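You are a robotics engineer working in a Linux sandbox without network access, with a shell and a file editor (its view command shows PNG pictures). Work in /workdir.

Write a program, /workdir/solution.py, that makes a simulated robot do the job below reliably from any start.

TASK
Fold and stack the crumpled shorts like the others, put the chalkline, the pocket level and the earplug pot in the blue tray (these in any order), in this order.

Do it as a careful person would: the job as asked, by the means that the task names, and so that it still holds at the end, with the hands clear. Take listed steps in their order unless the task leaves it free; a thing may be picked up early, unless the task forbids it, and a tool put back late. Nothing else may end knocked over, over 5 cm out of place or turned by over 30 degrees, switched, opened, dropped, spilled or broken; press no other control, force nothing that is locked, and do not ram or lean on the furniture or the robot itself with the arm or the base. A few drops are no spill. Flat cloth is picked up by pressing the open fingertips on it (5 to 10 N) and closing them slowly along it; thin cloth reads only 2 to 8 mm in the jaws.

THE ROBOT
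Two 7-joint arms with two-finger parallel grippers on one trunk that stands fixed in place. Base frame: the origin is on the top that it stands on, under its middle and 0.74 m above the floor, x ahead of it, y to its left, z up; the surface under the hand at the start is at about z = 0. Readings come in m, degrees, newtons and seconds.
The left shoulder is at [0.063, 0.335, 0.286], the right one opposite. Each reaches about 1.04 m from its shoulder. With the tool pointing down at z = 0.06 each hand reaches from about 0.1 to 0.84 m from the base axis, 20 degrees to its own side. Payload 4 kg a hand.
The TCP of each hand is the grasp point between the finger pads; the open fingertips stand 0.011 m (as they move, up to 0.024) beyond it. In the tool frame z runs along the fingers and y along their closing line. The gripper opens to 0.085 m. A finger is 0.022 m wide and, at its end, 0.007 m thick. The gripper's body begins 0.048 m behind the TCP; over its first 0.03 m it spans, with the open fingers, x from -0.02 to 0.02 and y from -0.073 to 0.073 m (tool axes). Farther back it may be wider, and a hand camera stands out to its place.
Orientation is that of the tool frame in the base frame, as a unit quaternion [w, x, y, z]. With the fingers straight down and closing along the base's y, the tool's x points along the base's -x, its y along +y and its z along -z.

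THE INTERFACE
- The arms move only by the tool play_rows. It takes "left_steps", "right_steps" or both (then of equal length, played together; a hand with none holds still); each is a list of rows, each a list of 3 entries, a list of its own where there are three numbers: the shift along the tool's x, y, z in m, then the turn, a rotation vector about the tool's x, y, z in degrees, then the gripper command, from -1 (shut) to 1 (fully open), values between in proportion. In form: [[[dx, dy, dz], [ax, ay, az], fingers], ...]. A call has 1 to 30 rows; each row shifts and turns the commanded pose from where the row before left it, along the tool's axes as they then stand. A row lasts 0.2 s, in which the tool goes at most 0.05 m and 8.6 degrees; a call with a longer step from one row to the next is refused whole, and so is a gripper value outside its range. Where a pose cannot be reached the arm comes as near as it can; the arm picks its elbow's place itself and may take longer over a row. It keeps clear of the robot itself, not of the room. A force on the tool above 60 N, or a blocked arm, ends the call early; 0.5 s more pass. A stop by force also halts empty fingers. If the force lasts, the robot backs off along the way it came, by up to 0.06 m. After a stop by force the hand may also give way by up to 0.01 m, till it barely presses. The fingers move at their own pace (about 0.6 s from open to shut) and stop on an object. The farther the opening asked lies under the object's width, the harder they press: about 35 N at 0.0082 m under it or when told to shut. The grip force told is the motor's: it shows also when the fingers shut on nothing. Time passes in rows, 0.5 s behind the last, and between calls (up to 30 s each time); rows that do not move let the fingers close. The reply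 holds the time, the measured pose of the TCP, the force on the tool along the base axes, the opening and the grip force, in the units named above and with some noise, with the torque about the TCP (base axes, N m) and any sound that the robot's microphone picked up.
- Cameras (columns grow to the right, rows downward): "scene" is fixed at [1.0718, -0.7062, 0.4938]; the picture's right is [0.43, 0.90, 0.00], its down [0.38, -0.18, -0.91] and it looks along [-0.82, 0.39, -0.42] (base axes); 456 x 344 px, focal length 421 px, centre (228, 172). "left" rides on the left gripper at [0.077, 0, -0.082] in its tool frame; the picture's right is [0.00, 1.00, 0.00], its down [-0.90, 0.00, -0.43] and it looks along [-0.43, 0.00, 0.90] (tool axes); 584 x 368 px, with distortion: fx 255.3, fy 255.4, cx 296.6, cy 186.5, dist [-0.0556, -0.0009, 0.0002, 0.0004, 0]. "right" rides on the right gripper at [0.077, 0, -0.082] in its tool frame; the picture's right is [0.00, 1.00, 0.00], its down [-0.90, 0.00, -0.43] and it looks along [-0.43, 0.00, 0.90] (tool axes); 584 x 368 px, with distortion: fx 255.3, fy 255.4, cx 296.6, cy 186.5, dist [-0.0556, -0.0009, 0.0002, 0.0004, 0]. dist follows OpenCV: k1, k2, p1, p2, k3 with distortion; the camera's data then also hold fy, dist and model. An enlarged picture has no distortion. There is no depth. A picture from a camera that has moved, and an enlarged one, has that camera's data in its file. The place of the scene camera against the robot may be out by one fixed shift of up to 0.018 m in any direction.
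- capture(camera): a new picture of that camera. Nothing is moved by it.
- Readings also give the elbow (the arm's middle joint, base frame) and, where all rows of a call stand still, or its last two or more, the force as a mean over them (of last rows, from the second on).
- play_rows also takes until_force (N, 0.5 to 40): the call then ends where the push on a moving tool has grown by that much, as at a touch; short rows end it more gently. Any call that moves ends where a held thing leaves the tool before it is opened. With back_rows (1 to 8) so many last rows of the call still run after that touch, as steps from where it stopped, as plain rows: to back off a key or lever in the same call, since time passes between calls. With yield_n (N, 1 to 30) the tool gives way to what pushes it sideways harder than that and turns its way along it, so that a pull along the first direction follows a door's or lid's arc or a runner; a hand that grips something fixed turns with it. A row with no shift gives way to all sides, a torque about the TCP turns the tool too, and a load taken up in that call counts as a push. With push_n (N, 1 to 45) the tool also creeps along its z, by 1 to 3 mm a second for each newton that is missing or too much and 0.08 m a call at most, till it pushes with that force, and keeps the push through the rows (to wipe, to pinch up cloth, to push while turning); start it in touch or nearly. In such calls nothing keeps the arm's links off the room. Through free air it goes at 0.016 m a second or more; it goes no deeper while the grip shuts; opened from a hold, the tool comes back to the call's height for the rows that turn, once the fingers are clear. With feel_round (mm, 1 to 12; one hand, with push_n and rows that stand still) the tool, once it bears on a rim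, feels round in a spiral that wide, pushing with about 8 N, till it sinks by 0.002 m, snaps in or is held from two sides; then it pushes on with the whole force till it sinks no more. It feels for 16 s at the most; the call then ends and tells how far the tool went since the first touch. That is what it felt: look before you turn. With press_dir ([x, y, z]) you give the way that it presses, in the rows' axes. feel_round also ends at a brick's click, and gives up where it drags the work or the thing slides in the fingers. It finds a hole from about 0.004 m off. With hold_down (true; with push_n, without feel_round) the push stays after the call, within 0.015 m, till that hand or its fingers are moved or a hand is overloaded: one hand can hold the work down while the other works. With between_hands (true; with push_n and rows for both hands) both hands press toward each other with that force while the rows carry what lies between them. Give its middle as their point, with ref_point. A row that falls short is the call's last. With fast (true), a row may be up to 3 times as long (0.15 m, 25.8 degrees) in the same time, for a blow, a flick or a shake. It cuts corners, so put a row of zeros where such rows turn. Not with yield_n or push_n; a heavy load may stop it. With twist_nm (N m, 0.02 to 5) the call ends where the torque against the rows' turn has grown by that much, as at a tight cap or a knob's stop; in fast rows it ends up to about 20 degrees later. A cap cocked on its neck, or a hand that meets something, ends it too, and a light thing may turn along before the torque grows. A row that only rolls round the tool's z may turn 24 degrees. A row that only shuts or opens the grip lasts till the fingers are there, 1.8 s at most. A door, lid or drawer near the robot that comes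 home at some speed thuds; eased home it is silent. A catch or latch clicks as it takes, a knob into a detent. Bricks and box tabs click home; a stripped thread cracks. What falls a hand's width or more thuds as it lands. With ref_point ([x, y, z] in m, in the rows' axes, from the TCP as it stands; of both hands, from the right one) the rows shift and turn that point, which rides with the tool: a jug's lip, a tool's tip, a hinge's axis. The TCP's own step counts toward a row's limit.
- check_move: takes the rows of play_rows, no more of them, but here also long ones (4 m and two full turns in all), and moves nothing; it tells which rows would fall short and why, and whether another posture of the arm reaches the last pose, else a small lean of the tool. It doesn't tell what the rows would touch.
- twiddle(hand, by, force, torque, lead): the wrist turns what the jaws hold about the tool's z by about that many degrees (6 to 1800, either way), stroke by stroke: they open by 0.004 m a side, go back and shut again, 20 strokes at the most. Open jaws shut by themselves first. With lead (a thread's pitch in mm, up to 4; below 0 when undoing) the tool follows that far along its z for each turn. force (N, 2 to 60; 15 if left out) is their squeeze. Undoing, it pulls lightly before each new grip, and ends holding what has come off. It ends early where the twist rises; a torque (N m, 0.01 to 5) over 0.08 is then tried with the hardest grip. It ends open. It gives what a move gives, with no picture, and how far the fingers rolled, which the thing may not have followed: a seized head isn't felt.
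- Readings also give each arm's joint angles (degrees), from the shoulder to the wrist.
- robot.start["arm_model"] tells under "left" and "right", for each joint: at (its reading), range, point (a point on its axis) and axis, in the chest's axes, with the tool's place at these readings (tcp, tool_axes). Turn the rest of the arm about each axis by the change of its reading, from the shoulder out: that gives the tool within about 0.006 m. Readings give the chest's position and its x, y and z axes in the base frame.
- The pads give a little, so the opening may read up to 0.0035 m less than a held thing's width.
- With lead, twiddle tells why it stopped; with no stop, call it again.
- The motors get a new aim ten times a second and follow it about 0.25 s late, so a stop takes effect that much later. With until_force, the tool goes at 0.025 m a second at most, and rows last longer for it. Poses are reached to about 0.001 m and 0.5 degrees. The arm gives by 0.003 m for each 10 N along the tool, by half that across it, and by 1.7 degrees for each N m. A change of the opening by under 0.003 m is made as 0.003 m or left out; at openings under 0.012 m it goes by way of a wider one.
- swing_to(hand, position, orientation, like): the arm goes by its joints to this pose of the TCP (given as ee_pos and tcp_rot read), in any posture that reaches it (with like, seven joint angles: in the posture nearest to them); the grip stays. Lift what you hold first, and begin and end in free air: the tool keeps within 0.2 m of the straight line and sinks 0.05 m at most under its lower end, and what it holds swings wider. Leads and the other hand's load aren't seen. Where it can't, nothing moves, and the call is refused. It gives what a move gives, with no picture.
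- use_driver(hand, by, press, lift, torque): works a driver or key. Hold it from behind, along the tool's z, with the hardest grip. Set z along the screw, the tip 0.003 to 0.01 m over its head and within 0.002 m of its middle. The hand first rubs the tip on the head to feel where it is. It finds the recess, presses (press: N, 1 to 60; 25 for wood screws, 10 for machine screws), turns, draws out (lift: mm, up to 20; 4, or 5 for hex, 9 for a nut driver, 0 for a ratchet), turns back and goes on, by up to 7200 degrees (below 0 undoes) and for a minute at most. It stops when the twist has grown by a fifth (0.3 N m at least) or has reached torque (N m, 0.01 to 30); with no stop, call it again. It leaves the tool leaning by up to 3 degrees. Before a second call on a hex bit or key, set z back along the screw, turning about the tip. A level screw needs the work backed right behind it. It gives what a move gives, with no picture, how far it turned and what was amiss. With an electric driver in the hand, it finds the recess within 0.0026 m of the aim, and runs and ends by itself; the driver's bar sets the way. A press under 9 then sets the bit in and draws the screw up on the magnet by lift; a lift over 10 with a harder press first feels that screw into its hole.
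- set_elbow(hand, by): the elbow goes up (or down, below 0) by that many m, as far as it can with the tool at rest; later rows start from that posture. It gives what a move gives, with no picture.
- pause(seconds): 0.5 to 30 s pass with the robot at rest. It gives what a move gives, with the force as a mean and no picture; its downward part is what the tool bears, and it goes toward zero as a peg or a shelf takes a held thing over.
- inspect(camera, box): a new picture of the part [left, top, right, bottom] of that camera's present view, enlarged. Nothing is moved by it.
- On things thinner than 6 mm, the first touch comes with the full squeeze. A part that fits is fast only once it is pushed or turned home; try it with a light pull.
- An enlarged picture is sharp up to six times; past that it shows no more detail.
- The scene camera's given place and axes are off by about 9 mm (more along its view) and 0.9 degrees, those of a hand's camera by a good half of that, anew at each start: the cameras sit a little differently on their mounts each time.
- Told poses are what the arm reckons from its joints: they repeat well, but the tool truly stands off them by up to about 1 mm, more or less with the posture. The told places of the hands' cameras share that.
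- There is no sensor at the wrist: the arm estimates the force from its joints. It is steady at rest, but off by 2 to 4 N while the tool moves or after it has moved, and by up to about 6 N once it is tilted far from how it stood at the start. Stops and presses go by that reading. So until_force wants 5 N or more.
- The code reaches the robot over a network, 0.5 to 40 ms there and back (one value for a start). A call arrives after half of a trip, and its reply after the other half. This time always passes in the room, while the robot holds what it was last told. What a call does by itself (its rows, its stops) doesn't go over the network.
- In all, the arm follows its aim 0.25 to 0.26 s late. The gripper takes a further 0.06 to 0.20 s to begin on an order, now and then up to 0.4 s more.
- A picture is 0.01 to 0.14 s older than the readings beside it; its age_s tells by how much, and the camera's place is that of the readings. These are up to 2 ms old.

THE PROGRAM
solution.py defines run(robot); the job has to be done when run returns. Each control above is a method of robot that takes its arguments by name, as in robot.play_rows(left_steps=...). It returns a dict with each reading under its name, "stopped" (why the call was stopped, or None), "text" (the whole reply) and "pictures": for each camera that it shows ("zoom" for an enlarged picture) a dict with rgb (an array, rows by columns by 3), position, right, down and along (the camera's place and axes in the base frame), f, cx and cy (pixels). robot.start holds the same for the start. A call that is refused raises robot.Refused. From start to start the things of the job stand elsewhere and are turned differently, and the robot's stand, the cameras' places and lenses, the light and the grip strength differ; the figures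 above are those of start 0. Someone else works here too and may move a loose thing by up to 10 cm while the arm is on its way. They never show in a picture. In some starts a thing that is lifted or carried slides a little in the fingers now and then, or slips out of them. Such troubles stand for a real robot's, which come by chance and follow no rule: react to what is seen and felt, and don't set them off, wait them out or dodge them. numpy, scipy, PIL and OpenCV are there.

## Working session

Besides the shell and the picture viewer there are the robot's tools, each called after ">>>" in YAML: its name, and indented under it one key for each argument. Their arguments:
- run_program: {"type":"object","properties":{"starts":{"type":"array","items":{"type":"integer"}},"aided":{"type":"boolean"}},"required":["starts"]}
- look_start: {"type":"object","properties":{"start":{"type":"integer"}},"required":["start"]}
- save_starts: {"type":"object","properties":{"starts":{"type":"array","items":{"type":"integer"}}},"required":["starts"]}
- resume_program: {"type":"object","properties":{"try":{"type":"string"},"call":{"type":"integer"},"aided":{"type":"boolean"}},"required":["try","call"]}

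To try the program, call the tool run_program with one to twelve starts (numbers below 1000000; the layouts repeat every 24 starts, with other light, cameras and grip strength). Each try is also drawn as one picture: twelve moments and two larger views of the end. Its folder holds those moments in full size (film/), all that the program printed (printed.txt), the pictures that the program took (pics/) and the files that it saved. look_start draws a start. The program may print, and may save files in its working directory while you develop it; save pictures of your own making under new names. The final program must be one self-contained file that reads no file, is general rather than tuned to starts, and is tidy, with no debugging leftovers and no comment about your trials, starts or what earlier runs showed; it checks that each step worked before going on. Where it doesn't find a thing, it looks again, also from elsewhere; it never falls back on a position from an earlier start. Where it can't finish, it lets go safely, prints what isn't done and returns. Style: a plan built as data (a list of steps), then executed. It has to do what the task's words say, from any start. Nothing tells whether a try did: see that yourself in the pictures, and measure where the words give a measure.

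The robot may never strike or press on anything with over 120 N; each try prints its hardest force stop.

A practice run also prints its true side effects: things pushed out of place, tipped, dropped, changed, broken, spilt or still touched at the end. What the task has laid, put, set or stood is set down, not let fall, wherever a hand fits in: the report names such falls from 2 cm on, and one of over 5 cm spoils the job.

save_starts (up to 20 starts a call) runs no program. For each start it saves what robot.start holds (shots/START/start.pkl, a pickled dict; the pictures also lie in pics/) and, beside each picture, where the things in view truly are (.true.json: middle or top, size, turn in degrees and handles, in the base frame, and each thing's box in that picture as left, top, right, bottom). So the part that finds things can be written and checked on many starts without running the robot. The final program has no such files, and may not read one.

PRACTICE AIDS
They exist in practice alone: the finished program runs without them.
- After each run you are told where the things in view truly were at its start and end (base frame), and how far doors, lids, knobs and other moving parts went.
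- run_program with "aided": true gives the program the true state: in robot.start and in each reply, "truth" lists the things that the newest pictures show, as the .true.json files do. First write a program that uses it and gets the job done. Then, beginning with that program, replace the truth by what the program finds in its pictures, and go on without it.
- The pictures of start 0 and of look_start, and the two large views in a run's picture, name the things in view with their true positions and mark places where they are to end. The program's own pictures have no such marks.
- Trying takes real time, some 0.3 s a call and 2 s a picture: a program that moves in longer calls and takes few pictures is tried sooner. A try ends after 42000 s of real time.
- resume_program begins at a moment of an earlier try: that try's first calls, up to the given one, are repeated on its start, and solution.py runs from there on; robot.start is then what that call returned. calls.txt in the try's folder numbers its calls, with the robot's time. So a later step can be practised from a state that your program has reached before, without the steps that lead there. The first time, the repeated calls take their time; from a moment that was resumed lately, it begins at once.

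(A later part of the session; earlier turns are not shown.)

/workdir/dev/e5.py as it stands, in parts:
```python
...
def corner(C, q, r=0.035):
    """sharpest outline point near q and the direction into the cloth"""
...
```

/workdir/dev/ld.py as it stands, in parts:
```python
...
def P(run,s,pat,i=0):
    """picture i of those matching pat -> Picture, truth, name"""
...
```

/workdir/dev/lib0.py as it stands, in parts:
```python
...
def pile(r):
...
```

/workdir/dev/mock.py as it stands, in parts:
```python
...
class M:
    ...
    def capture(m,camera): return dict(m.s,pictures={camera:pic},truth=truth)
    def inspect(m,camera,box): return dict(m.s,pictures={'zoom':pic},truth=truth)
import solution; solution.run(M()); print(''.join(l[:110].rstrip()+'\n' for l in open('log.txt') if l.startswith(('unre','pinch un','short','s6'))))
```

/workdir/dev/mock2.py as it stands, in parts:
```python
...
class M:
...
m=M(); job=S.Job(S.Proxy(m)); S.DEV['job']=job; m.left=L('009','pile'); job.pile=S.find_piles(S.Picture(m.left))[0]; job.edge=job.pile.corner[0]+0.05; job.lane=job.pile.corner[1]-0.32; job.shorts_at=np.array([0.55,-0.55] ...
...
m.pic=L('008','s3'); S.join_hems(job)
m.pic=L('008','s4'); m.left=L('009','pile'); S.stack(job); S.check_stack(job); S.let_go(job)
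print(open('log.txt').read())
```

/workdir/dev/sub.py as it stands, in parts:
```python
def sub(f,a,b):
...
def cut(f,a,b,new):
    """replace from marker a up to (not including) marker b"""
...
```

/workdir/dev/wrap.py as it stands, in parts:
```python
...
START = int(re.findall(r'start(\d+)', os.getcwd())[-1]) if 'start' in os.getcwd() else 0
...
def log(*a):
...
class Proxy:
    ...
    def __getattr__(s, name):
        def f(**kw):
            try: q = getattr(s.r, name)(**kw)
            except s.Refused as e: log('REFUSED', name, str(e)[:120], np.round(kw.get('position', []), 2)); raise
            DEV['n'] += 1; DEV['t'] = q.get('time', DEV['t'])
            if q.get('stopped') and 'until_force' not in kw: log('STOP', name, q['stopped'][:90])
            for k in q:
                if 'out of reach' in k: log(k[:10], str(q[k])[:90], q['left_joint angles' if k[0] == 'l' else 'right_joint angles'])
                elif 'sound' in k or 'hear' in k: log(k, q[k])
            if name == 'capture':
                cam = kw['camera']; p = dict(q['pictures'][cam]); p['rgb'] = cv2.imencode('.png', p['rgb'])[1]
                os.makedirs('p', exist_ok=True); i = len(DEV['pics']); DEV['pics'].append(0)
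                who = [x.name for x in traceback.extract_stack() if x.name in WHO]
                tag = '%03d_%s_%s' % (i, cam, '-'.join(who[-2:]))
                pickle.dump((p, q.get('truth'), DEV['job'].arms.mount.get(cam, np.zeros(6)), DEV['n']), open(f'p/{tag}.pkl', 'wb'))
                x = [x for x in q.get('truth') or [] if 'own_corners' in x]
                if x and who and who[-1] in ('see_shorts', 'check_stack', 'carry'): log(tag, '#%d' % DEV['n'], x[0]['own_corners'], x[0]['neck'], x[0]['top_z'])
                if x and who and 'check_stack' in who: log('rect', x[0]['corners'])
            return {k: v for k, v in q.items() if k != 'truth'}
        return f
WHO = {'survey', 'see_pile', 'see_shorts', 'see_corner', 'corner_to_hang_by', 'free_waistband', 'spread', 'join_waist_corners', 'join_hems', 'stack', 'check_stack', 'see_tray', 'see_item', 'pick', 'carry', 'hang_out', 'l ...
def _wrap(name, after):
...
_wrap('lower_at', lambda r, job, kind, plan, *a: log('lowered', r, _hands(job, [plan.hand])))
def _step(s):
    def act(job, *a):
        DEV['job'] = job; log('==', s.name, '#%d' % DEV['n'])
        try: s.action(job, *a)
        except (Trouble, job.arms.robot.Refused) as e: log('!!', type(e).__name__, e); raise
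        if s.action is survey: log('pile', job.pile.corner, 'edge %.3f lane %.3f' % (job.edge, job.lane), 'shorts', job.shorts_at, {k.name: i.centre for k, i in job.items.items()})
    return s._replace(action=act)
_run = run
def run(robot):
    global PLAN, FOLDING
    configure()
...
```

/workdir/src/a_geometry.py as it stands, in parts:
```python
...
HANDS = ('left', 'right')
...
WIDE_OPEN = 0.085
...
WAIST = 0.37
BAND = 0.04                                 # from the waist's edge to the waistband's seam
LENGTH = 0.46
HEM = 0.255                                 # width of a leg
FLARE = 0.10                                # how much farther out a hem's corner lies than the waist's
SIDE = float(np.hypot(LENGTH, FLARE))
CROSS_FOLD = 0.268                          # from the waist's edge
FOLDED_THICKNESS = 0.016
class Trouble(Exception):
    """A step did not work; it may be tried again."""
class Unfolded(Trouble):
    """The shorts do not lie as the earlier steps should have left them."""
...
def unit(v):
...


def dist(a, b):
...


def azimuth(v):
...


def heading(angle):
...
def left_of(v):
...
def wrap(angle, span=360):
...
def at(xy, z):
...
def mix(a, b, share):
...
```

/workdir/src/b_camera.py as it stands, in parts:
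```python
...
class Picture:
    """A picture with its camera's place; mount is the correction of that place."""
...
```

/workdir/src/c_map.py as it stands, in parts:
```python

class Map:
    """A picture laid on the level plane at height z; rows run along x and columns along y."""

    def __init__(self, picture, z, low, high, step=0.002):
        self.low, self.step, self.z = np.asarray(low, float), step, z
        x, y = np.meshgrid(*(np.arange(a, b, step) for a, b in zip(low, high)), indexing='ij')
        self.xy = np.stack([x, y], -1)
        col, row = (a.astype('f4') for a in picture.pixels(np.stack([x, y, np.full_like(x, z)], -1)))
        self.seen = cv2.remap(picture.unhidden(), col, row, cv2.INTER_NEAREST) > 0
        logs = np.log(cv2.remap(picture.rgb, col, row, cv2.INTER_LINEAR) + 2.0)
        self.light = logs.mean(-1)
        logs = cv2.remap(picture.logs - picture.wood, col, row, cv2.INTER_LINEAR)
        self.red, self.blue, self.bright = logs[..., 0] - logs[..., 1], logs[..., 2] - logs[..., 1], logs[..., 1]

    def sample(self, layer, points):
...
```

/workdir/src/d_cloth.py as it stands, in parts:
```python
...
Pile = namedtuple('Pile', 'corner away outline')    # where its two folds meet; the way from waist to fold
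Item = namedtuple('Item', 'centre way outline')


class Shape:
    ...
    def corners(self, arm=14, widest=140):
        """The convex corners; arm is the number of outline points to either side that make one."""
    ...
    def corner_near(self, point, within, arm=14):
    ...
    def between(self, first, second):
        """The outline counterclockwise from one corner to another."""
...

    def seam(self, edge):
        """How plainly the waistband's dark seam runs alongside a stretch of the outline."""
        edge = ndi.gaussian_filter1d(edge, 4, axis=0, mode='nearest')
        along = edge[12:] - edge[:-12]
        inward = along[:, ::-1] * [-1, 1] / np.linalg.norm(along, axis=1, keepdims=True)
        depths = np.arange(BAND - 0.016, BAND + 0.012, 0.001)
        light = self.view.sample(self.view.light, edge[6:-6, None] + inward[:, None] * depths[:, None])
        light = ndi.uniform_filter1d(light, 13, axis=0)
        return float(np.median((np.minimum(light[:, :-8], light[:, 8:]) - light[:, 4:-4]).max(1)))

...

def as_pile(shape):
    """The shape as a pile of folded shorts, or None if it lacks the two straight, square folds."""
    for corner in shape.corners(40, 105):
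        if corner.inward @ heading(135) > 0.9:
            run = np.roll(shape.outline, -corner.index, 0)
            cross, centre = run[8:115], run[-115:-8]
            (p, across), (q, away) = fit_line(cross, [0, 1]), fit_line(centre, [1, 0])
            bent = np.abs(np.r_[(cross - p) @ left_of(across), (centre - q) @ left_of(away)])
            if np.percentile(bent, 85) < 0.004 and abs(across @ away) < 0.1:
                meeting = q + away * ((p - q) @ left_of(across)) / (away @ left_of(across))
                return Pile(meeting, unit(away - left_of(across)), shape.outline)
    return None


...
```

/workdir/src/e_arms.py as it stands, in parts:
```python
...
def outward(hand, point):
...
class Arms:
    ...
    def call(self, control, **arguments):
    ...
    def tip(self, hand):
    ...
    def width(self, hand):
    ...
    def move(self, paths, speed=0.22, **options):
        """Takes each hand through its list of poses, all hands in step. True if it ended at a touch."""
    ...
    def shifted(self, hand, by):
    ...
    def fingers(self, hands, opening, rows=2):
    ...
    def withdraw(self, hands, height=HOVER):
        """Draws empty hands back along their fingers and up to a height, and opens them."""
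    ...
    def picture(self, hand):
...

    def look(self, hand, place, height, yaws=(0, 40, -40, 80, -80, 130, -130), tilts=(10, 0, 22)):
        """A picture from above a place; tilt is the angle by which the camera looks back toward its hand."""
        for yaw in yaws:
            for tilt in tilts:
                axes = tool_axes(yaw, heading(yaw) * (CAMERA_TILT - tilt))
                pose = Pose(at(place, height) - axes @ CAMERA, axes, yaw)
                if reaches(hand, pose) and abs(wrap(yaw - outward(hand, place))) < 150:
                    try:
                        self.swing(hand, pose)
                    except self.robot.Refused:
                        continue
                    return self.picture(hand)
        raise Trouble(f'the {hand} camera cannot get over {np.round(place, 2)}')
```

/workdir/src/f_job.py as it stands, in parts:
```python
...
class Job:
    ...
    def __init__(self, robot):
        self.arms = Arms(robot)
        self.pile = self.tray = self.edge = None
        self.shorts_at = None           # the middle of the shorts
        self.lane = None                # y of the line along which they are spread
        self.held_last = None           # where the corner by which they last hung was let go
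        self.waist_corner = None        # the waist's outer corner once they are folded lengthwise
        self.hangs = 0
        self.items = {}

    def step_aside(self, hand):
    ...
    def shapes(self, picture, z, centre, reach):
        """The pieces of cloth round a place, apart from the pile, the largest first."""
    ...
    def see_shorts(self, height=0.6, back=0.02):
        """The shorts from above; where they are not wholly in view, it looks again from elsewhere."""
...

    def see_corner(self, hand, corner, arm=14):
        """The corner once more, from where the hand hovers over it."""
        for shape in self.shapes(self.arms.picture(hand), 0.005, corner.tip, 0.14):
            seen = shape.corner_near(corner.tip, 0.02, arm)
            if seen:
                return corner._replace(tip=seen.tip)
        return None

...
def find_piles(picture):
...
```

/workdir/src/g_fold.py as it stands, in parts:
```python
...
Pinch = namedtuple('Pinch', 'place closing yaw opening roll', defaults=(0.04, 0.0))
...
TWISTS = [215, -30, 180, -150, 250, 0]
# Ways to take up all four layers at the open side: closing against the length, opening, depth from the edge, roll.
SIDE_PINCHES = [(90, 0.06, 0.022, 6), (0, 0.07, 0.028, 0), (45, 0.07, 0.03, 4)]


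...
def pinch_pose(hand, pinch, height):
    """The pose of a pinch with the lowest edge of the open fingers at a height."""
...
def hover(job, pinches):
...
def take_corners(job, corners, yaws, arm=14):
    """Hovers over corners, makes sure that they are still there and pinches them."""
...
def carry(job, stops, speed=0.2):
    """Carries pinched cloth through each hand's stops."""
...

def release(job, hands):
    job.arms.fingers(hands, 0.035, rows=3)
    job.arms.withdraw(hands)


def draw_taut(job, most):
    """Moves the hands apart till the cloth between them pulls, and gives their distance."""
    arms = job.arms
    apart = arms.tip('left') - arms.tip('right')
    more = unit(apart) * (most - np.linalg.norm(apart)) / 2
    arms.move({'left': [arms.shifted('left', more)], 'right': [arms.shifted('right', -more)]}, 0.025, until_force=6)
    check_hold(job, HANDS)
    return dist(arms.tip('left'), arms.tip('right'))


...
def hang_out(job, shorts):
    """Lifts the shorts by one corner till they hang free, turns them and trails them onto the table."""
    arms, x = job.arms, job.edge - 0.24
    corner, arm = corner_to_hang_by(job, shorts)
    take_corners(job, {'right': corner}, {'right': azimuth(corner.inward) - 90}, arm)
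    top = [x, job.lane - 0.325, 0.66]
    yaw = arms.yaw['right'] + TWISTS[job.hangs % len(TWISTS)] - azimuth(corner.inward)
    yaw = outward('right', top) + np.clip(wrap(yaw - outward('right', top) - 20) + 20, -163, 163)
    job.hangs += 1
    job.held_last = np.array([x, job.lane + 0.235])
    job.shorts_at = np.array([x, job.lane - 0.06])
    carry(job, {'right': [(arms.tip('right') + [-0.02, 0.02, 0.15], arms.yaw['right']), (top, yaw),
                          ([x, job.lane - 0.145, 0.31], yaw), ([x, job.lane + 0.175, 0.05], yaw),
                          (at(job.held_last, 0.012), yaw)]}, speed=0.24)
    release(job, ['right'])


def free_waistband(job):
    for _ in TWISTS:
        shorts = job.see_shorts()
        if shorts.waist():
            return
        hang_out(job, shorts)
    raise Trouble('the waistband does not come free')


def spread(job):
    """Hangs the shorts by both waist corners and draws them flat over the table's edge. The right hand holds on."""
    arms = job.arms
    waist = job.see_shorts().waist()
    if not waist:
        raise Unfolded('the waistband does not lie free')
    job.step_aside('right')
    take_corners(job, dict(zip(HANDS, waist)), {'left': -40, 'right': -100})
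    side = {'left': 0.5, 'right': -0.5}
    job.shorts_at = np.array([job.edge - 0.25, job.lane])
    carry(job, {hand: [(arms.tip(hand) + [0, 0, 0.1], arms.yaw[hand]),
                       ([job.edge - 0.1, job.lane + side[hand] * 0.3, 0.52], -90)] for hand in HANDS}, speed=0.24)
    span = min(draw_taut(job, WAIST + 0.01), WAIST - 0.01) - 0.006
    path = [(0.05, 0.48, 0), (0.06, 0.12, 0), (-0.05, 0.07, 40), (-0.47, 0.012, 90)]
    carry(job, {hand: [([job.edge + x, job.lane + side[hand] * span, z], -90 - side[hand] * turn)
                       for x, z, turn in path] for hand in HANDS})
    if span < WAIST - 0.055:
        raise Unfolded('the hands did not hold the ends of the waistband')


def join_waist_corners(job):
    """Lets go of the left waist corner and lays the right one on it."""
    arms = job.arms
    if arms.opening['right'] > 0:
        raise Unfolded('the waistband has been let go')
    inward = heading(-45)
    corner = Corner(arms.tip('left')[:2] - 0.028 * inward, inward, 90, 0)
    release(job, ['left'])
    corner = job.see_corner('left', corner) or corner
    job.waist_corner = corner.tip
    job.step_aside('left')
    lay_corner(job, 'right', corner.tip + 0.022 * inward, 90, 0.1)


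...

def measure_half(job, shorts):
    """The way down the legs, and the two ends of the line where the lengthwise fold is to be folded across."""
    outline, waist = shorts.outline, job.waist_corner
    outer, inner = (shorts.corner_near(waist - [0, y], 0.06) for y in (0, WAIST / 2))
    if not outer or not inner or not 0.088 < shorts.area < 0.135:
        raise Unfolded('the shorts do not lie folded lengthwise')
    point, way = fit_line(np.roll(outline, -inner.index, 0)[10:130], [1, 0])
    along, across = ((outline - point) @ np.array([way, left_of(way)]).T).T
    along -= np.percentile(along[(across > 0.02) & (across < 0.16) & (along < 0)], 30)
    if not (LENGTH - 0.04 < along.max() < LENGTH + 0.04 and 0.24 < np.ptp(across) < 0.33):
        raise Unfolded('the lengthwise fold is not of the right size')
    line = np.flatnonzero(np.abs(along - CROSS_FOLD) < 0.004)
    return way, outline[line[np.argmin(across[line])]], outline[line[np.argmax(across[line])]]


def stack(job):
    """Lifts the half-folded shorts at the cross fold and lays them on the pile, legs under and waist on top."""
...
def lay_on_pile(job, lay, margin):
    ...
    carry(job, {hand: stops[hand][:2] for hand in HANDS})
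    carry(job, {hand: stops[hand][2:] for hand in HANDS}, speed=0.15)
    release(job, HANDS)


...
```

```bash
cd /workdir
cat > /tmp/e.py <<'E'
exec(open('/workdir/dev/sub.py').read())
sub('a_geometry.py','CROSS_FOLD = 0.268','CROSS_FOLD = 0.26 ')
cut('d_cloth.py','    def seam(self, edge):','def as_pile','''    def waist(self, sharp):
        """The two corners of the waistband, the left one first, if all of it lies free; sharp is a finer map."""
        found = []
        for first in self.corners():
            for second in self.corners():
                edge, span = self.between(first, second), dist(first.tip, second.tip)
                if WAIST - 0.04 < span < WAIST + 0.025 and len(edge) * 0.002 < 1.13 * span:
                    found.append((seam_along(sharp, edge), first, second))
        seam, first, second = max(found, key=lambda f: f[0], default=(0, None, None))
        if seam < SEAM:
            return None
        way = azimuth(second.tip - first.tip)
        ends = first._replace(inward=heading(way + 48)), second._replace(inward=heading(way + 132))
        return sorted(ends, key=lambda c: -c.tip[1])


def seam_along(view, edge):
    """How plainly the waistband's dark seam runs alongside a stretch of an outline."""
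    edge = ndi.gaussian_filter1d(edge, 4, axis=0, mode='nearest')
    along = edge[12:] - edge[:-12]
    inward = along[:, ::-1] * [-1, 1] / np.linalg.norm(along, axis=1, keepdims=True)
    depths = np.arange(BAND - 0.016, BAND + 0.012, 0.001)
    light = view.sample(view.light, edge[6:-6, None] + inward[:, None] * depths[:, None])
    light = ndi.uniform_filter1d(light, 13, axis=0)
    return float(np.median((np.minimum(light[:, :-8], light[:, 8:]) - light[:, 4:-4]).max(1)))


''')
sub('d_cloth.py',"Item = namedtuple('Item', 'centre way outline')\n","Item = namedtuple('Item', 'centre way outline')\nSEAM = 0.03                                         # the least darkening that counts as a seam\n")
sub('c_map.py',"self.low, self.step, self.z = np.asarray(low, float), step, z","self.picture, self.low, self.step, self.z = picture, np.asarray(low, float), step, z") if False else sub('b_camera.py' if 'class Map' in open('/workdir/src/b_camera.py').read() else 'c_map.py',"self.low, self.step, self.z = np.asarray(low, float), step, z","self.picture, self.low, self.step, self.z = picture, np.asarray(low, float), step, z")
sub('e_arms.py',"""    def look(self, hand,""","""    def enlarged(self, hand, picture, points):
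        \"\"\"The part of the hand's present view, which the picture shows, that holds the points.\"\"\"
        pixels, size = np.stack(picture.pixels(points), 1), picture.rgb.shape[1::-1]
        box = np.r_[np.maximum(pixels.min(0) - 6, 0), np.minimum(pixels.max(0) + 6, size)].astype(int).tolist()
        return Picture(self.call('inspect', camera=hand, box=box)['pictures']['zoom'], self.mount[hand])

    def look(self, hand,""")
sub('f_job.py',"""    def see_corner(self""","""    def see_waist(self, shorts):
        \"\"\"The ends of the waistband, if it lies free, while the camera still stands over the shorts.\"\"\"
        outline, view = shorts.outline, shorts.view
        zoom = self.arms.enlarged('right', view.picture, np.c_[outline, np.full(len(outline), view.z)])
        return shorts.waist(Map(zoom, view.z, outline.min(0), outline.max(0), 0.001))

    def see_corner(self""")
sub('f_job.py',"        self.waist_corner = None        # the waist's outer corner once they are folded lengthwise\n","        self.waist = None               # the ends of the waistband, once it lies free\n        self.waist_corner = None        # the waist's outer corner once they are folded lengthwise\n")
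cut('g_fold.py','def release(job, hands):','def draw_taut','''def release(job, hands, sweep=None):
    """Lets go; with sweep, the open fingers leave that way just over the cloth, and so turn down what was pinched."""
    arms = job.arms
    arms.fingers(hands, 0.035, rows=3)
    if sweep is not None:
        arms.move({hand: [arms.shifted(hand, at(sweep, 0))] for hand in hands}, speed=0.08)
    arms.withdraw(hands)


''')
cut('g_fold.py',"    top = [x, job.lane - 0.325, 0.66]","def join_waist_corners",'''    job.held_last = np.array([x, job.lane + 0.235])
    job.shorts_at = np.array([x, job.lane - 0.06])
    path = [[x, job.lane - 0.325, 0.66], [x, job.lane - 0.145, 0.31], [x, job.lane + 0.175, 0.05], at(job.held_last, 0.012)]
    yaw = arms.yaw['right'] + TWISTS[job.hangs % len(TWISTS)] - azimuth(corner.inward)
    yaw = outward('right', path[0]) + wrap(yaw - outward('right', path[0]) - 30) + 30
    job.hangs += 1
    stops = [(point, outward('right', point) + np.clip(yaw - outward('right', point), -171, 171)) for point in path]
    carry(job, {'right': [(arms.tip('right') + [-0.02, 0.02, 0.15], arms.yaw['right']), *stops]}, speed=0.24)
    release(job, ['right'])


def free_waistband(job):
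    for _ in TWISTS:
        shorts = job.see_shorts()
        job.waist = job.see_waist(shorts)
        if job.waist:
            return
        hang_out(job, shorts)
    raise Trouble('the waistband does not come free')


def spread(job):
    """Hangs the shorts by both waist corners and draws them flat over the table's edge. The right hand holds on."""
    arms = job.arms
    waist, job.waist = job.waist or job.see_waist(job.see_shorts()), None
    if not waist:
        raise Unfolded('the waistband does not lie free')
    job.step_aside('right')
    take_corners(job, dict(zip(HANDS, waist)), {'left': -40, 'right': -100})
    side = {'left': 0.5, 'right': -0.5}
    job.shorts_at = np.array([job.edge - 0.25, job.lane])
    carry(job, {hand: [(arms.tip(hand) + [0, 0, 0.1], arms.yaw[hand]),
                       ([job.edge - 0.1, job.lane + side[hand] * 0.3, 0.52], -90)] for hand in HANDS}, speed=0.24)
    span = min(draw_taut(job, WAIST + 0.01), WAIST - 0.01) - 0.006
    carry(job, {hand: [(np.array([job.edge + x, job.lane, z]) + side[hand] * span * np.r_[0, heading(-tilt)],
                        -90 - side[hand] * turn) for x, z, tilt, turn in SPREADING] for hand in HANDS})
    if span < WAIST - 0.055:
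        raise Unfolded('the hands did not hold the ends of the waistband')


''')
cut('g_fold.py',"    inward = heading(-45)\n","def measure_half",'''    job.waist_corner = arms.tip('left')[:2] + [-0.035, 0]
    release(job, ['left'])
    job.step_aside('left')
    lay_corner(job, 'right', job.waist_corner + [0.01, -0.016], 90, 0.1, heading(135))


def lay_corner(job, hand, goal, turn, height, outward_way):
    """Carries a pinched corner in a low arc to a goal, turning it on the way, and lets it go."""
    start, yaw = job.arms.tip(hand), job.arms.yaw[hand]
    carry(job, {hand: [(at(mix(start[:2], goal, share), z), yaw + turn * share)
                       for share, z in ((0.28, height), (0.7, height + 0.01), (1, 0.017))]})
    release(job, [hand], outward_way * SWEEP if SWEEP else None)


def hem_corners(job, shorts):
    """The hem corners, outer and inner, of the leg that lies underneath, and the outer one of the leg on top."""
    waist = job.waist_corner
    lower = shorts.corner_near(waist + [LENGTH, FLARE], 0.09)
    ends = [c for c in shorts.corners(14, 125) if SIDE - 0.08 < dist(c.tip, waist) < SIDE + 0.05]
    upper = min(ends, key=lambda c: azimuth(c.tip - waist), default=None)
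    if not lower or not upper or not any(abs(dist(c.tip, upper.tip) - HEM) < 0.04 for c in ends):
        raise Unfolded('the legs do not lie flat')
    inner = shorts.corner_near(waist + [LENGTH, FLARE - HEM + 0.01], 0.06)
    if not inner:
        raise Unfolded('the legs do not lie flat')
    return lower, inner, upper


def stroke_out(job, outer, inner):
    """Strokes outward across the lower leg, to turn back its side where that lies folded over."""
    arms, across = job.arms, unit(outer.tip - inner.tip)
    closing = azimuth(across) - 90
    strokes = [Pinch(outer.tip + 0.085 * left_of(across) + out * across, closing, closing + 90, WIDE_OPEN)
               for out in (-0.11, 0.075)]
    hover(job, {'right': strokes[0]})
    arms.move({'right': [pinch_pose('right', strokes[0], z) for z in (0.08, 0.02)]})
    arms.move({'right': [pinch_pose('right', stroke, STROKE) for stroke in strokes]}, speed=0.08)
    arms.withdraw(['right'])


def join_hems(job):
    """Lays the hem corner of the upper leg on that of the lower one, once that leg lies at its full width."""
    for _ in range(3):
        lower, inner, upper = hem_corners(job, job.see_shorts())
        if dist(lower.tip, inner.tip) > HEM - 0.03:
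            break
        stroke_out(job, lower, inner)
    else:
        raise Unfolded('the lower leg stays folded over')
    turn = wrap(azimuth(lower.inward) + 180 - azimuth(upper.inward))
    take_corners(job, {'right': upper}, {'right': 30})
    job.shorts_at = job.waist_corner + [LENGTH / 2, -0.05]
    lay_corner(job, 'right', lower.tip, turn, 0.12, -lower.inward)


''')
sub('g_fold.py',"SIDE_PINCHES = [(90, 0.06, 0.022, 6), (0, 0.07, 0.028, 0), (45, 0.07, 0.03, 4)]\n","""SIDE_PINCHES = [(0, 0.07, 0.028, 0), (0, 0.085, 0.035, 0), (0, 0.085, 0.025, 0)]
SPREADING = [(0.05, 0.48, 0, 0), (0.06, 0.12, 0, 0), (-0.05, 0.07, 0, 40), (-0.47, 0.012, 0, 90)]
SWEEP, LAST_SWEEP, STROKE = 0.0, 0.0, 0.005
""")
sub('g_fold.py',"""speed=0.15)
    release(job, HANDS)
""","""speed=0.15)
    release(job, HANDS, pile.away * LAST_SWEEP if LAST_SWEEP else None)
""")
E
python3 /tmp/e.py; python3 - <<'E'
s=open('/workdir/dev/wrap.py').read()
s=s.replace("if name == 'capture':","if name in ('capture', 'inspect'):").replace("cam = kw['camera']; p = dict(q['pictures'][cam])","cam = kw['camera']; p = dict(q['pictures'][cam if name == 'capture' else 'zoom'])")
s=s.replace("WHO = {'survey',","WHO = {'side_views', 'see_waist', 'survey',")
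s=s.replace("def _step(s):","""_wrap('stroke_out', lambda r, job, o, i: log('stroked, hem was %.3f' % dist(o.tip, i.tip)))
_wrap('seam_along', lambda r, v, e: log('seam %.3f' % r, e[0], e[-1]))
def side_views(job, c, hands=HANDS):
    for h in hands:
        sg = 1 if h == 'left' else -1
        try: job.arms.look(h, np.array(c) + [0, sg * 0.36], 0.17, yaws=(sg * 90,), tilts=(70, 60))
        except Trouble as e: log('no side view', e)
        job.step_aside(h)
def _step(s):""")
s=s.replace("        if s.action is survey:","""        if s.action is check_stack and SIDE_VIEWS: side_views(job, job.pile.outline.mean(0))
        if s.action is join_hems and SIDE_VIEWS: side_views(job, job.waist_corner + [0.25, 0.02], ['left'])
        if s.action is survey:""").replace("_run = run\n","_run = run\nSIDE_VIEWS = True\n")
open('/workdir/dev/wrap.py','w').write(s)
E
cat > dev/c1.py <<'E'
def configure():
    global PLAN, SIDE_PINCHES, SPREADING, SWEEP, LAST_SWEEP
    S = [1, 3, 4, 8, 2, 5, 12, 13, 0, 21, 16, 19]
    i = S.index(START) if START in S else 0
    TWISTS[0] = [222, 222, 222, 222, 235, 250, 265, 222, 222, 222, 240, 230][i]
    TWISTS[1] = -55
    SPREADING = [[(0.05,0.48,0,0),(0.05,0.48,18,-70),(0.05,0.40,0,-70),(0.06,0.12,0,-30),(-0.05,0.07,0,40),(-0.47,0.012,0,90)],
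                 [(0.05,0.48,0,0),(0.06,0.40,15,0),(0.06,0.15,15,0),(-0.03,0.11,12,20),(-0.12,0.06,0,45),(-0.47,0.012,0,90)],
                 [(0.05,0.48,0,-90),(0.06,0.12,0,-60),(-0.05,0.07,0,40),(-0.47,0.012,0,90)]][i % 3]
    SWEEP = 0.045 * (i % 2); LAST_SWEEP = 0.045 * (i // 2 % 2)
    if i >= 6: SIDE_PINCHES = SIDE_PINCHES[1:] + SIDE_PINCHES[:1]
    globals()['FRESH_STARTS'] = 0; globals()['TRIES'] = 1; del TWISTS[3:]
    PLAN = PLAN[:7]
E
dev/build.sh dev/c1.py; python3 - <<'E'
s=open('/workdir/dev/mock2.py').read()
if 'def inspect' not in s:
    s=s.replace("m=M();","    def inspect(m,camera,box): return dict(m.s,pictures={'zoom':m.pic})\nm=M();")
    open('/workdir/dev/mock2.py','w').write(s)
E
python3 dev/mock2.py 14 | cut -c1-150 | tail -22
```

```text
1278 solution.pyTraceback (most recent call last):
  File "/workdir/dev/mock2.py", line 25, in <module>
    m.pic=L('008','s3'); S.join_hems(job)
                         ~~~~~~~~~~~^^^^^
  File "/workdir/solution.py", line 872, in join_hems
    lower, inner, upper = hem_corners(job, job.see_shorts())
                          ~~~~~~~~~~~^^^^^^^^^^^^^^^^^^^^^^^
  File "/workdir/solution.py", line 1223, in hem_corners
    try: r = f(*a, **k)
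             ~^^^^^^^^^
  File "/workdir/solution.py", line 853, in hem_corners
    raise Unfolded('the legs do not lie flat')
solution.Unfolded: the legs do not lie flat
```

```bash
cd /workdir; cat > /tmp/t.py <<'E'
exec(open('/workdir/dev/ld.py').read())
import re
class J(Job):
    def __init__(s): pass
for s in [1,3,8,2,5,12,13,21,16,19]:
    L=[l.replace('np.float64','') for l in open(f'runs/013_start{s}/log.txt')]
    car=[eval(re.search(r'carried (\[\(.*?\)\])',l).group(1)) for l in L if ' carried ' in l]
    j=J(); j.waist_corner=np.array(car[2][0][1][:2])+[-0.035,0]; j.pile=find_piles(P(13,s,'survey-see_pile')[0])[0]
    sh=j.shapes(P(13,s,'join_hems-see_shorts')[0],0.006,j.waist_corner+[0.25,-0.15],0.5)[0]
    try: lo,inn,up=hem_corners(j,sh); print(s,'hem %.3f'%dist(lo.tip,inn.tip),lo.tip-j.waist_corner,inn.tip-j.waist_corner,up.tip-j.waist_corner,round(azimuth(lo.inward)),round(azimuth(up.inward)))
    except Trouble as e: print(s,e)
    sh=j.shapes(P(13,s,'stack-see_shorts')[0],0.006,j.waist_corner+[0.25,-0.15],0.5)[0]; measure_half(j,sh)
E
python3 /tmp/t.py; sed -i "s/^m.pic=L('008','s3'); S.join_hems(job)/m.pic=L('008','s3'); job.waist_corner=np.array(pickle.load(open(f'\/workdir\/runs\/008_start{s}\/s3.pkl','rb'))[1][[ 'own_corners' in x for x in pickle.load(open(f'\/workdir\/runs\/008_start{s}\/s3.pkl','rb'))[1]].index(True)]['own_corners'][3][:2]); lo,inn,up=S.hem_corners(job,job.see_shorts()); S.stroke_out(job,lo,inn); S.HEM=0.24; S.join_hems(job)/" dev/mock2.py; python3 dev/mock2.py 14 | cut -c1-150 | tail -22
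```

```text
1 hem 0.177 [0.441 0.075] [ 0.454 -0.101] [ 0.245 -0.398] -126 92
3 hem 0.192 [0.437 0.073] [ 0.449 -0.119] [ 0.246 -0.39 ] -129 96
8 hem 0.192 [0.445 0.077] [ 0.458 -0.115] [ 0.243 -0.395] -122 97
2 hem 0.193 [0.44  0.079] [ 0.455 -0.113] [ 0.269 -0.38 ] -122 97
5 hem 0.243 [0.467 0.101] [ 0.463 -0.142] [ 0.24  -0.396] -145 92
12 hem 0.237 [0.452 0.089] [ 0.454 -0.148] [ 0.212 -0.406] -140 93
13 hem 0.191 [0.433 0.081] [ 0.444 -0.109] [ 0.247 -0.398] -124 97
21 hem 0.184 [0.442 0.061] [ 0.449 -0.123] [ 0.249 -0.389] -128 96
16 hem 0.187 [0.442 0.062] [ 0.442 -0.125] [ 0.245 -0.39 ] -137 99
19 hem 0.175 [0.43  0.065] [ 0.449 -0.108] [ 0.213 -0.412] -127 96Traceback (most recent call last):
  File "/workdir/dev/mock2.py", line 25, in <module>
    m.pic=L('008','s3'); job.waist_corner=np.array(pickle.load(open(f'/workdir/runs/008_start{s}/s3.pkl','rb'))[1][[ 'own_corners' in x for x in pickle.load(open(f'/workdir/runs/008_start{s}/s3.pkl','rb'))[1]].index(True)]['own_corners'][3][:2]); lo,inn,up=S.hem_corners(job,job.see_shorts()); S.stroke_out(job,lo,inn); S.HEM=0.24; S.join_hems(job)
                                                                                                                                                                                                                                                                                                                                            ~~~~~~~~~~~^^^^^
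  File "/workdir/solution.py", line 872, in join_hems
    lower, inner, upper = hem_corners(job, job.see_shorts())
                          ~~~~~~~~~~~^^^^^^^^^^^^^^^^^^^^^^^
  File "/workdir/solution.py", line 1223, in hem_corners
    try: r = f(*a, **k)
             ~^^^^^^^^^
  File "/workdir/solution.py", line 853, in hem_corners
    raise Unfolded('the legs do not lie flat')
solution.Unfolded: the legs do not lie flat
```

```bash
cd /workdir; sed -i "s/S.HEM=0.24;/S.hem_corners=lambda j,sh:(lo,inn._replace(tip=lo.tip-[0,0.25]),up);/" dev/mock2.py; sed -i "s/S.check_stack(job);/S.check_stack(job); S.side_views(job,job.pile.outline.mean(0));/" dev/mock2.py; python3 dev/mock2.py 14 | cut -c1-150 | tail -22
```

```text
  3.9 took [('r', [0.661, -0.493, 0.007], -53, 0.005, 30)] [(0.04, -143, 0.0)]
 11.5 carried [('r', [0.482, 0.064, 0.012], -55, 0.005, 30)] [[-43.8, 38.9, -86.3]]
 15.0 seam -0.002 [ 0.442 -0.538] [ 0.662 -0.243]
 15.0 seam 0.088 [ 0.662 -0.243] [0.482 0.077]
 18.9 took [('l', [0.481, 0.067, 0.007], -19, 0.005, 30), ('r', [0.65, -0.241, 0.007], -103, 0.005, 30)] [(0.04, -109, 0.0), (0.04, 167, 0.0)]
 22.0 carried [('l', [0.622, -0.021, 0.52], -90, 0.005, 30), ('r', [0.622, -0.321, 0.52], -90, 0.005, 30)] [[15.4, 22.4, -23.6], [-43.8, 38.9, -86.3]]
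 24.3 span 0.380
 30.2 carried [('l', [0.252, 0.006, 0.012], -135, 0.005, 30), ('r', [0.252, -0.348, 0.012], -45, 0.005, 30)] [[15.4, 22.4, -23.6], [-43.8, 38.9, -86.3
 36.6 carried [('r', [0.227, -0.01, 0.017], 45, 0.005, 30)] [[-43.8, 38.9, -86.3]]
 40.1 hems [(array([0.694, 0.041]), -145), (array([ 0.662, -0.201]), 126), (array([ 0.354, -0.456]), 76)]
 47.1 stroked, hem was 0.244
 51.0 took [('r', [0.357, -0.445, 0.007], -14, 0.005, 30)] [(0.04, 76, 0.0)]
 54.9 carried [('r', [0.694, 0.041, 0.017], -55, 0.005, 30)] [[-43.8, 38.9, -86.3]]
 58.4 half -6.0 [ 0.483 -0.191] [0.51  0.066] area 0.112
 62.3 took [('l', [0.507, 0.038, 0.004], -96, 0.005, 30), ('r', [0.485, -0.171, 0.009], -96, 0.005, 30)] [(0.07, -6, 0), (0.05, -6, 0)]
 66.2 carried [('l', [0.392, 0.378, 0.342], -90, 0.005, 30), ('r', [0.392, 0.168, 0.342], -90, 0.005, 30)] [[15.4, 22.4, -23.6], [-43.8, 38.9, -86.3]]
 69.5 carried [('l', [0.657, 0.379, 0.048], -90, 0.005, 30), ('r', [0.657, 0.169, 0.048], -90, 0.005, 30)] [[15.4, 22.4, -23.6], [-43.8, 38.9, -86.3]]
```

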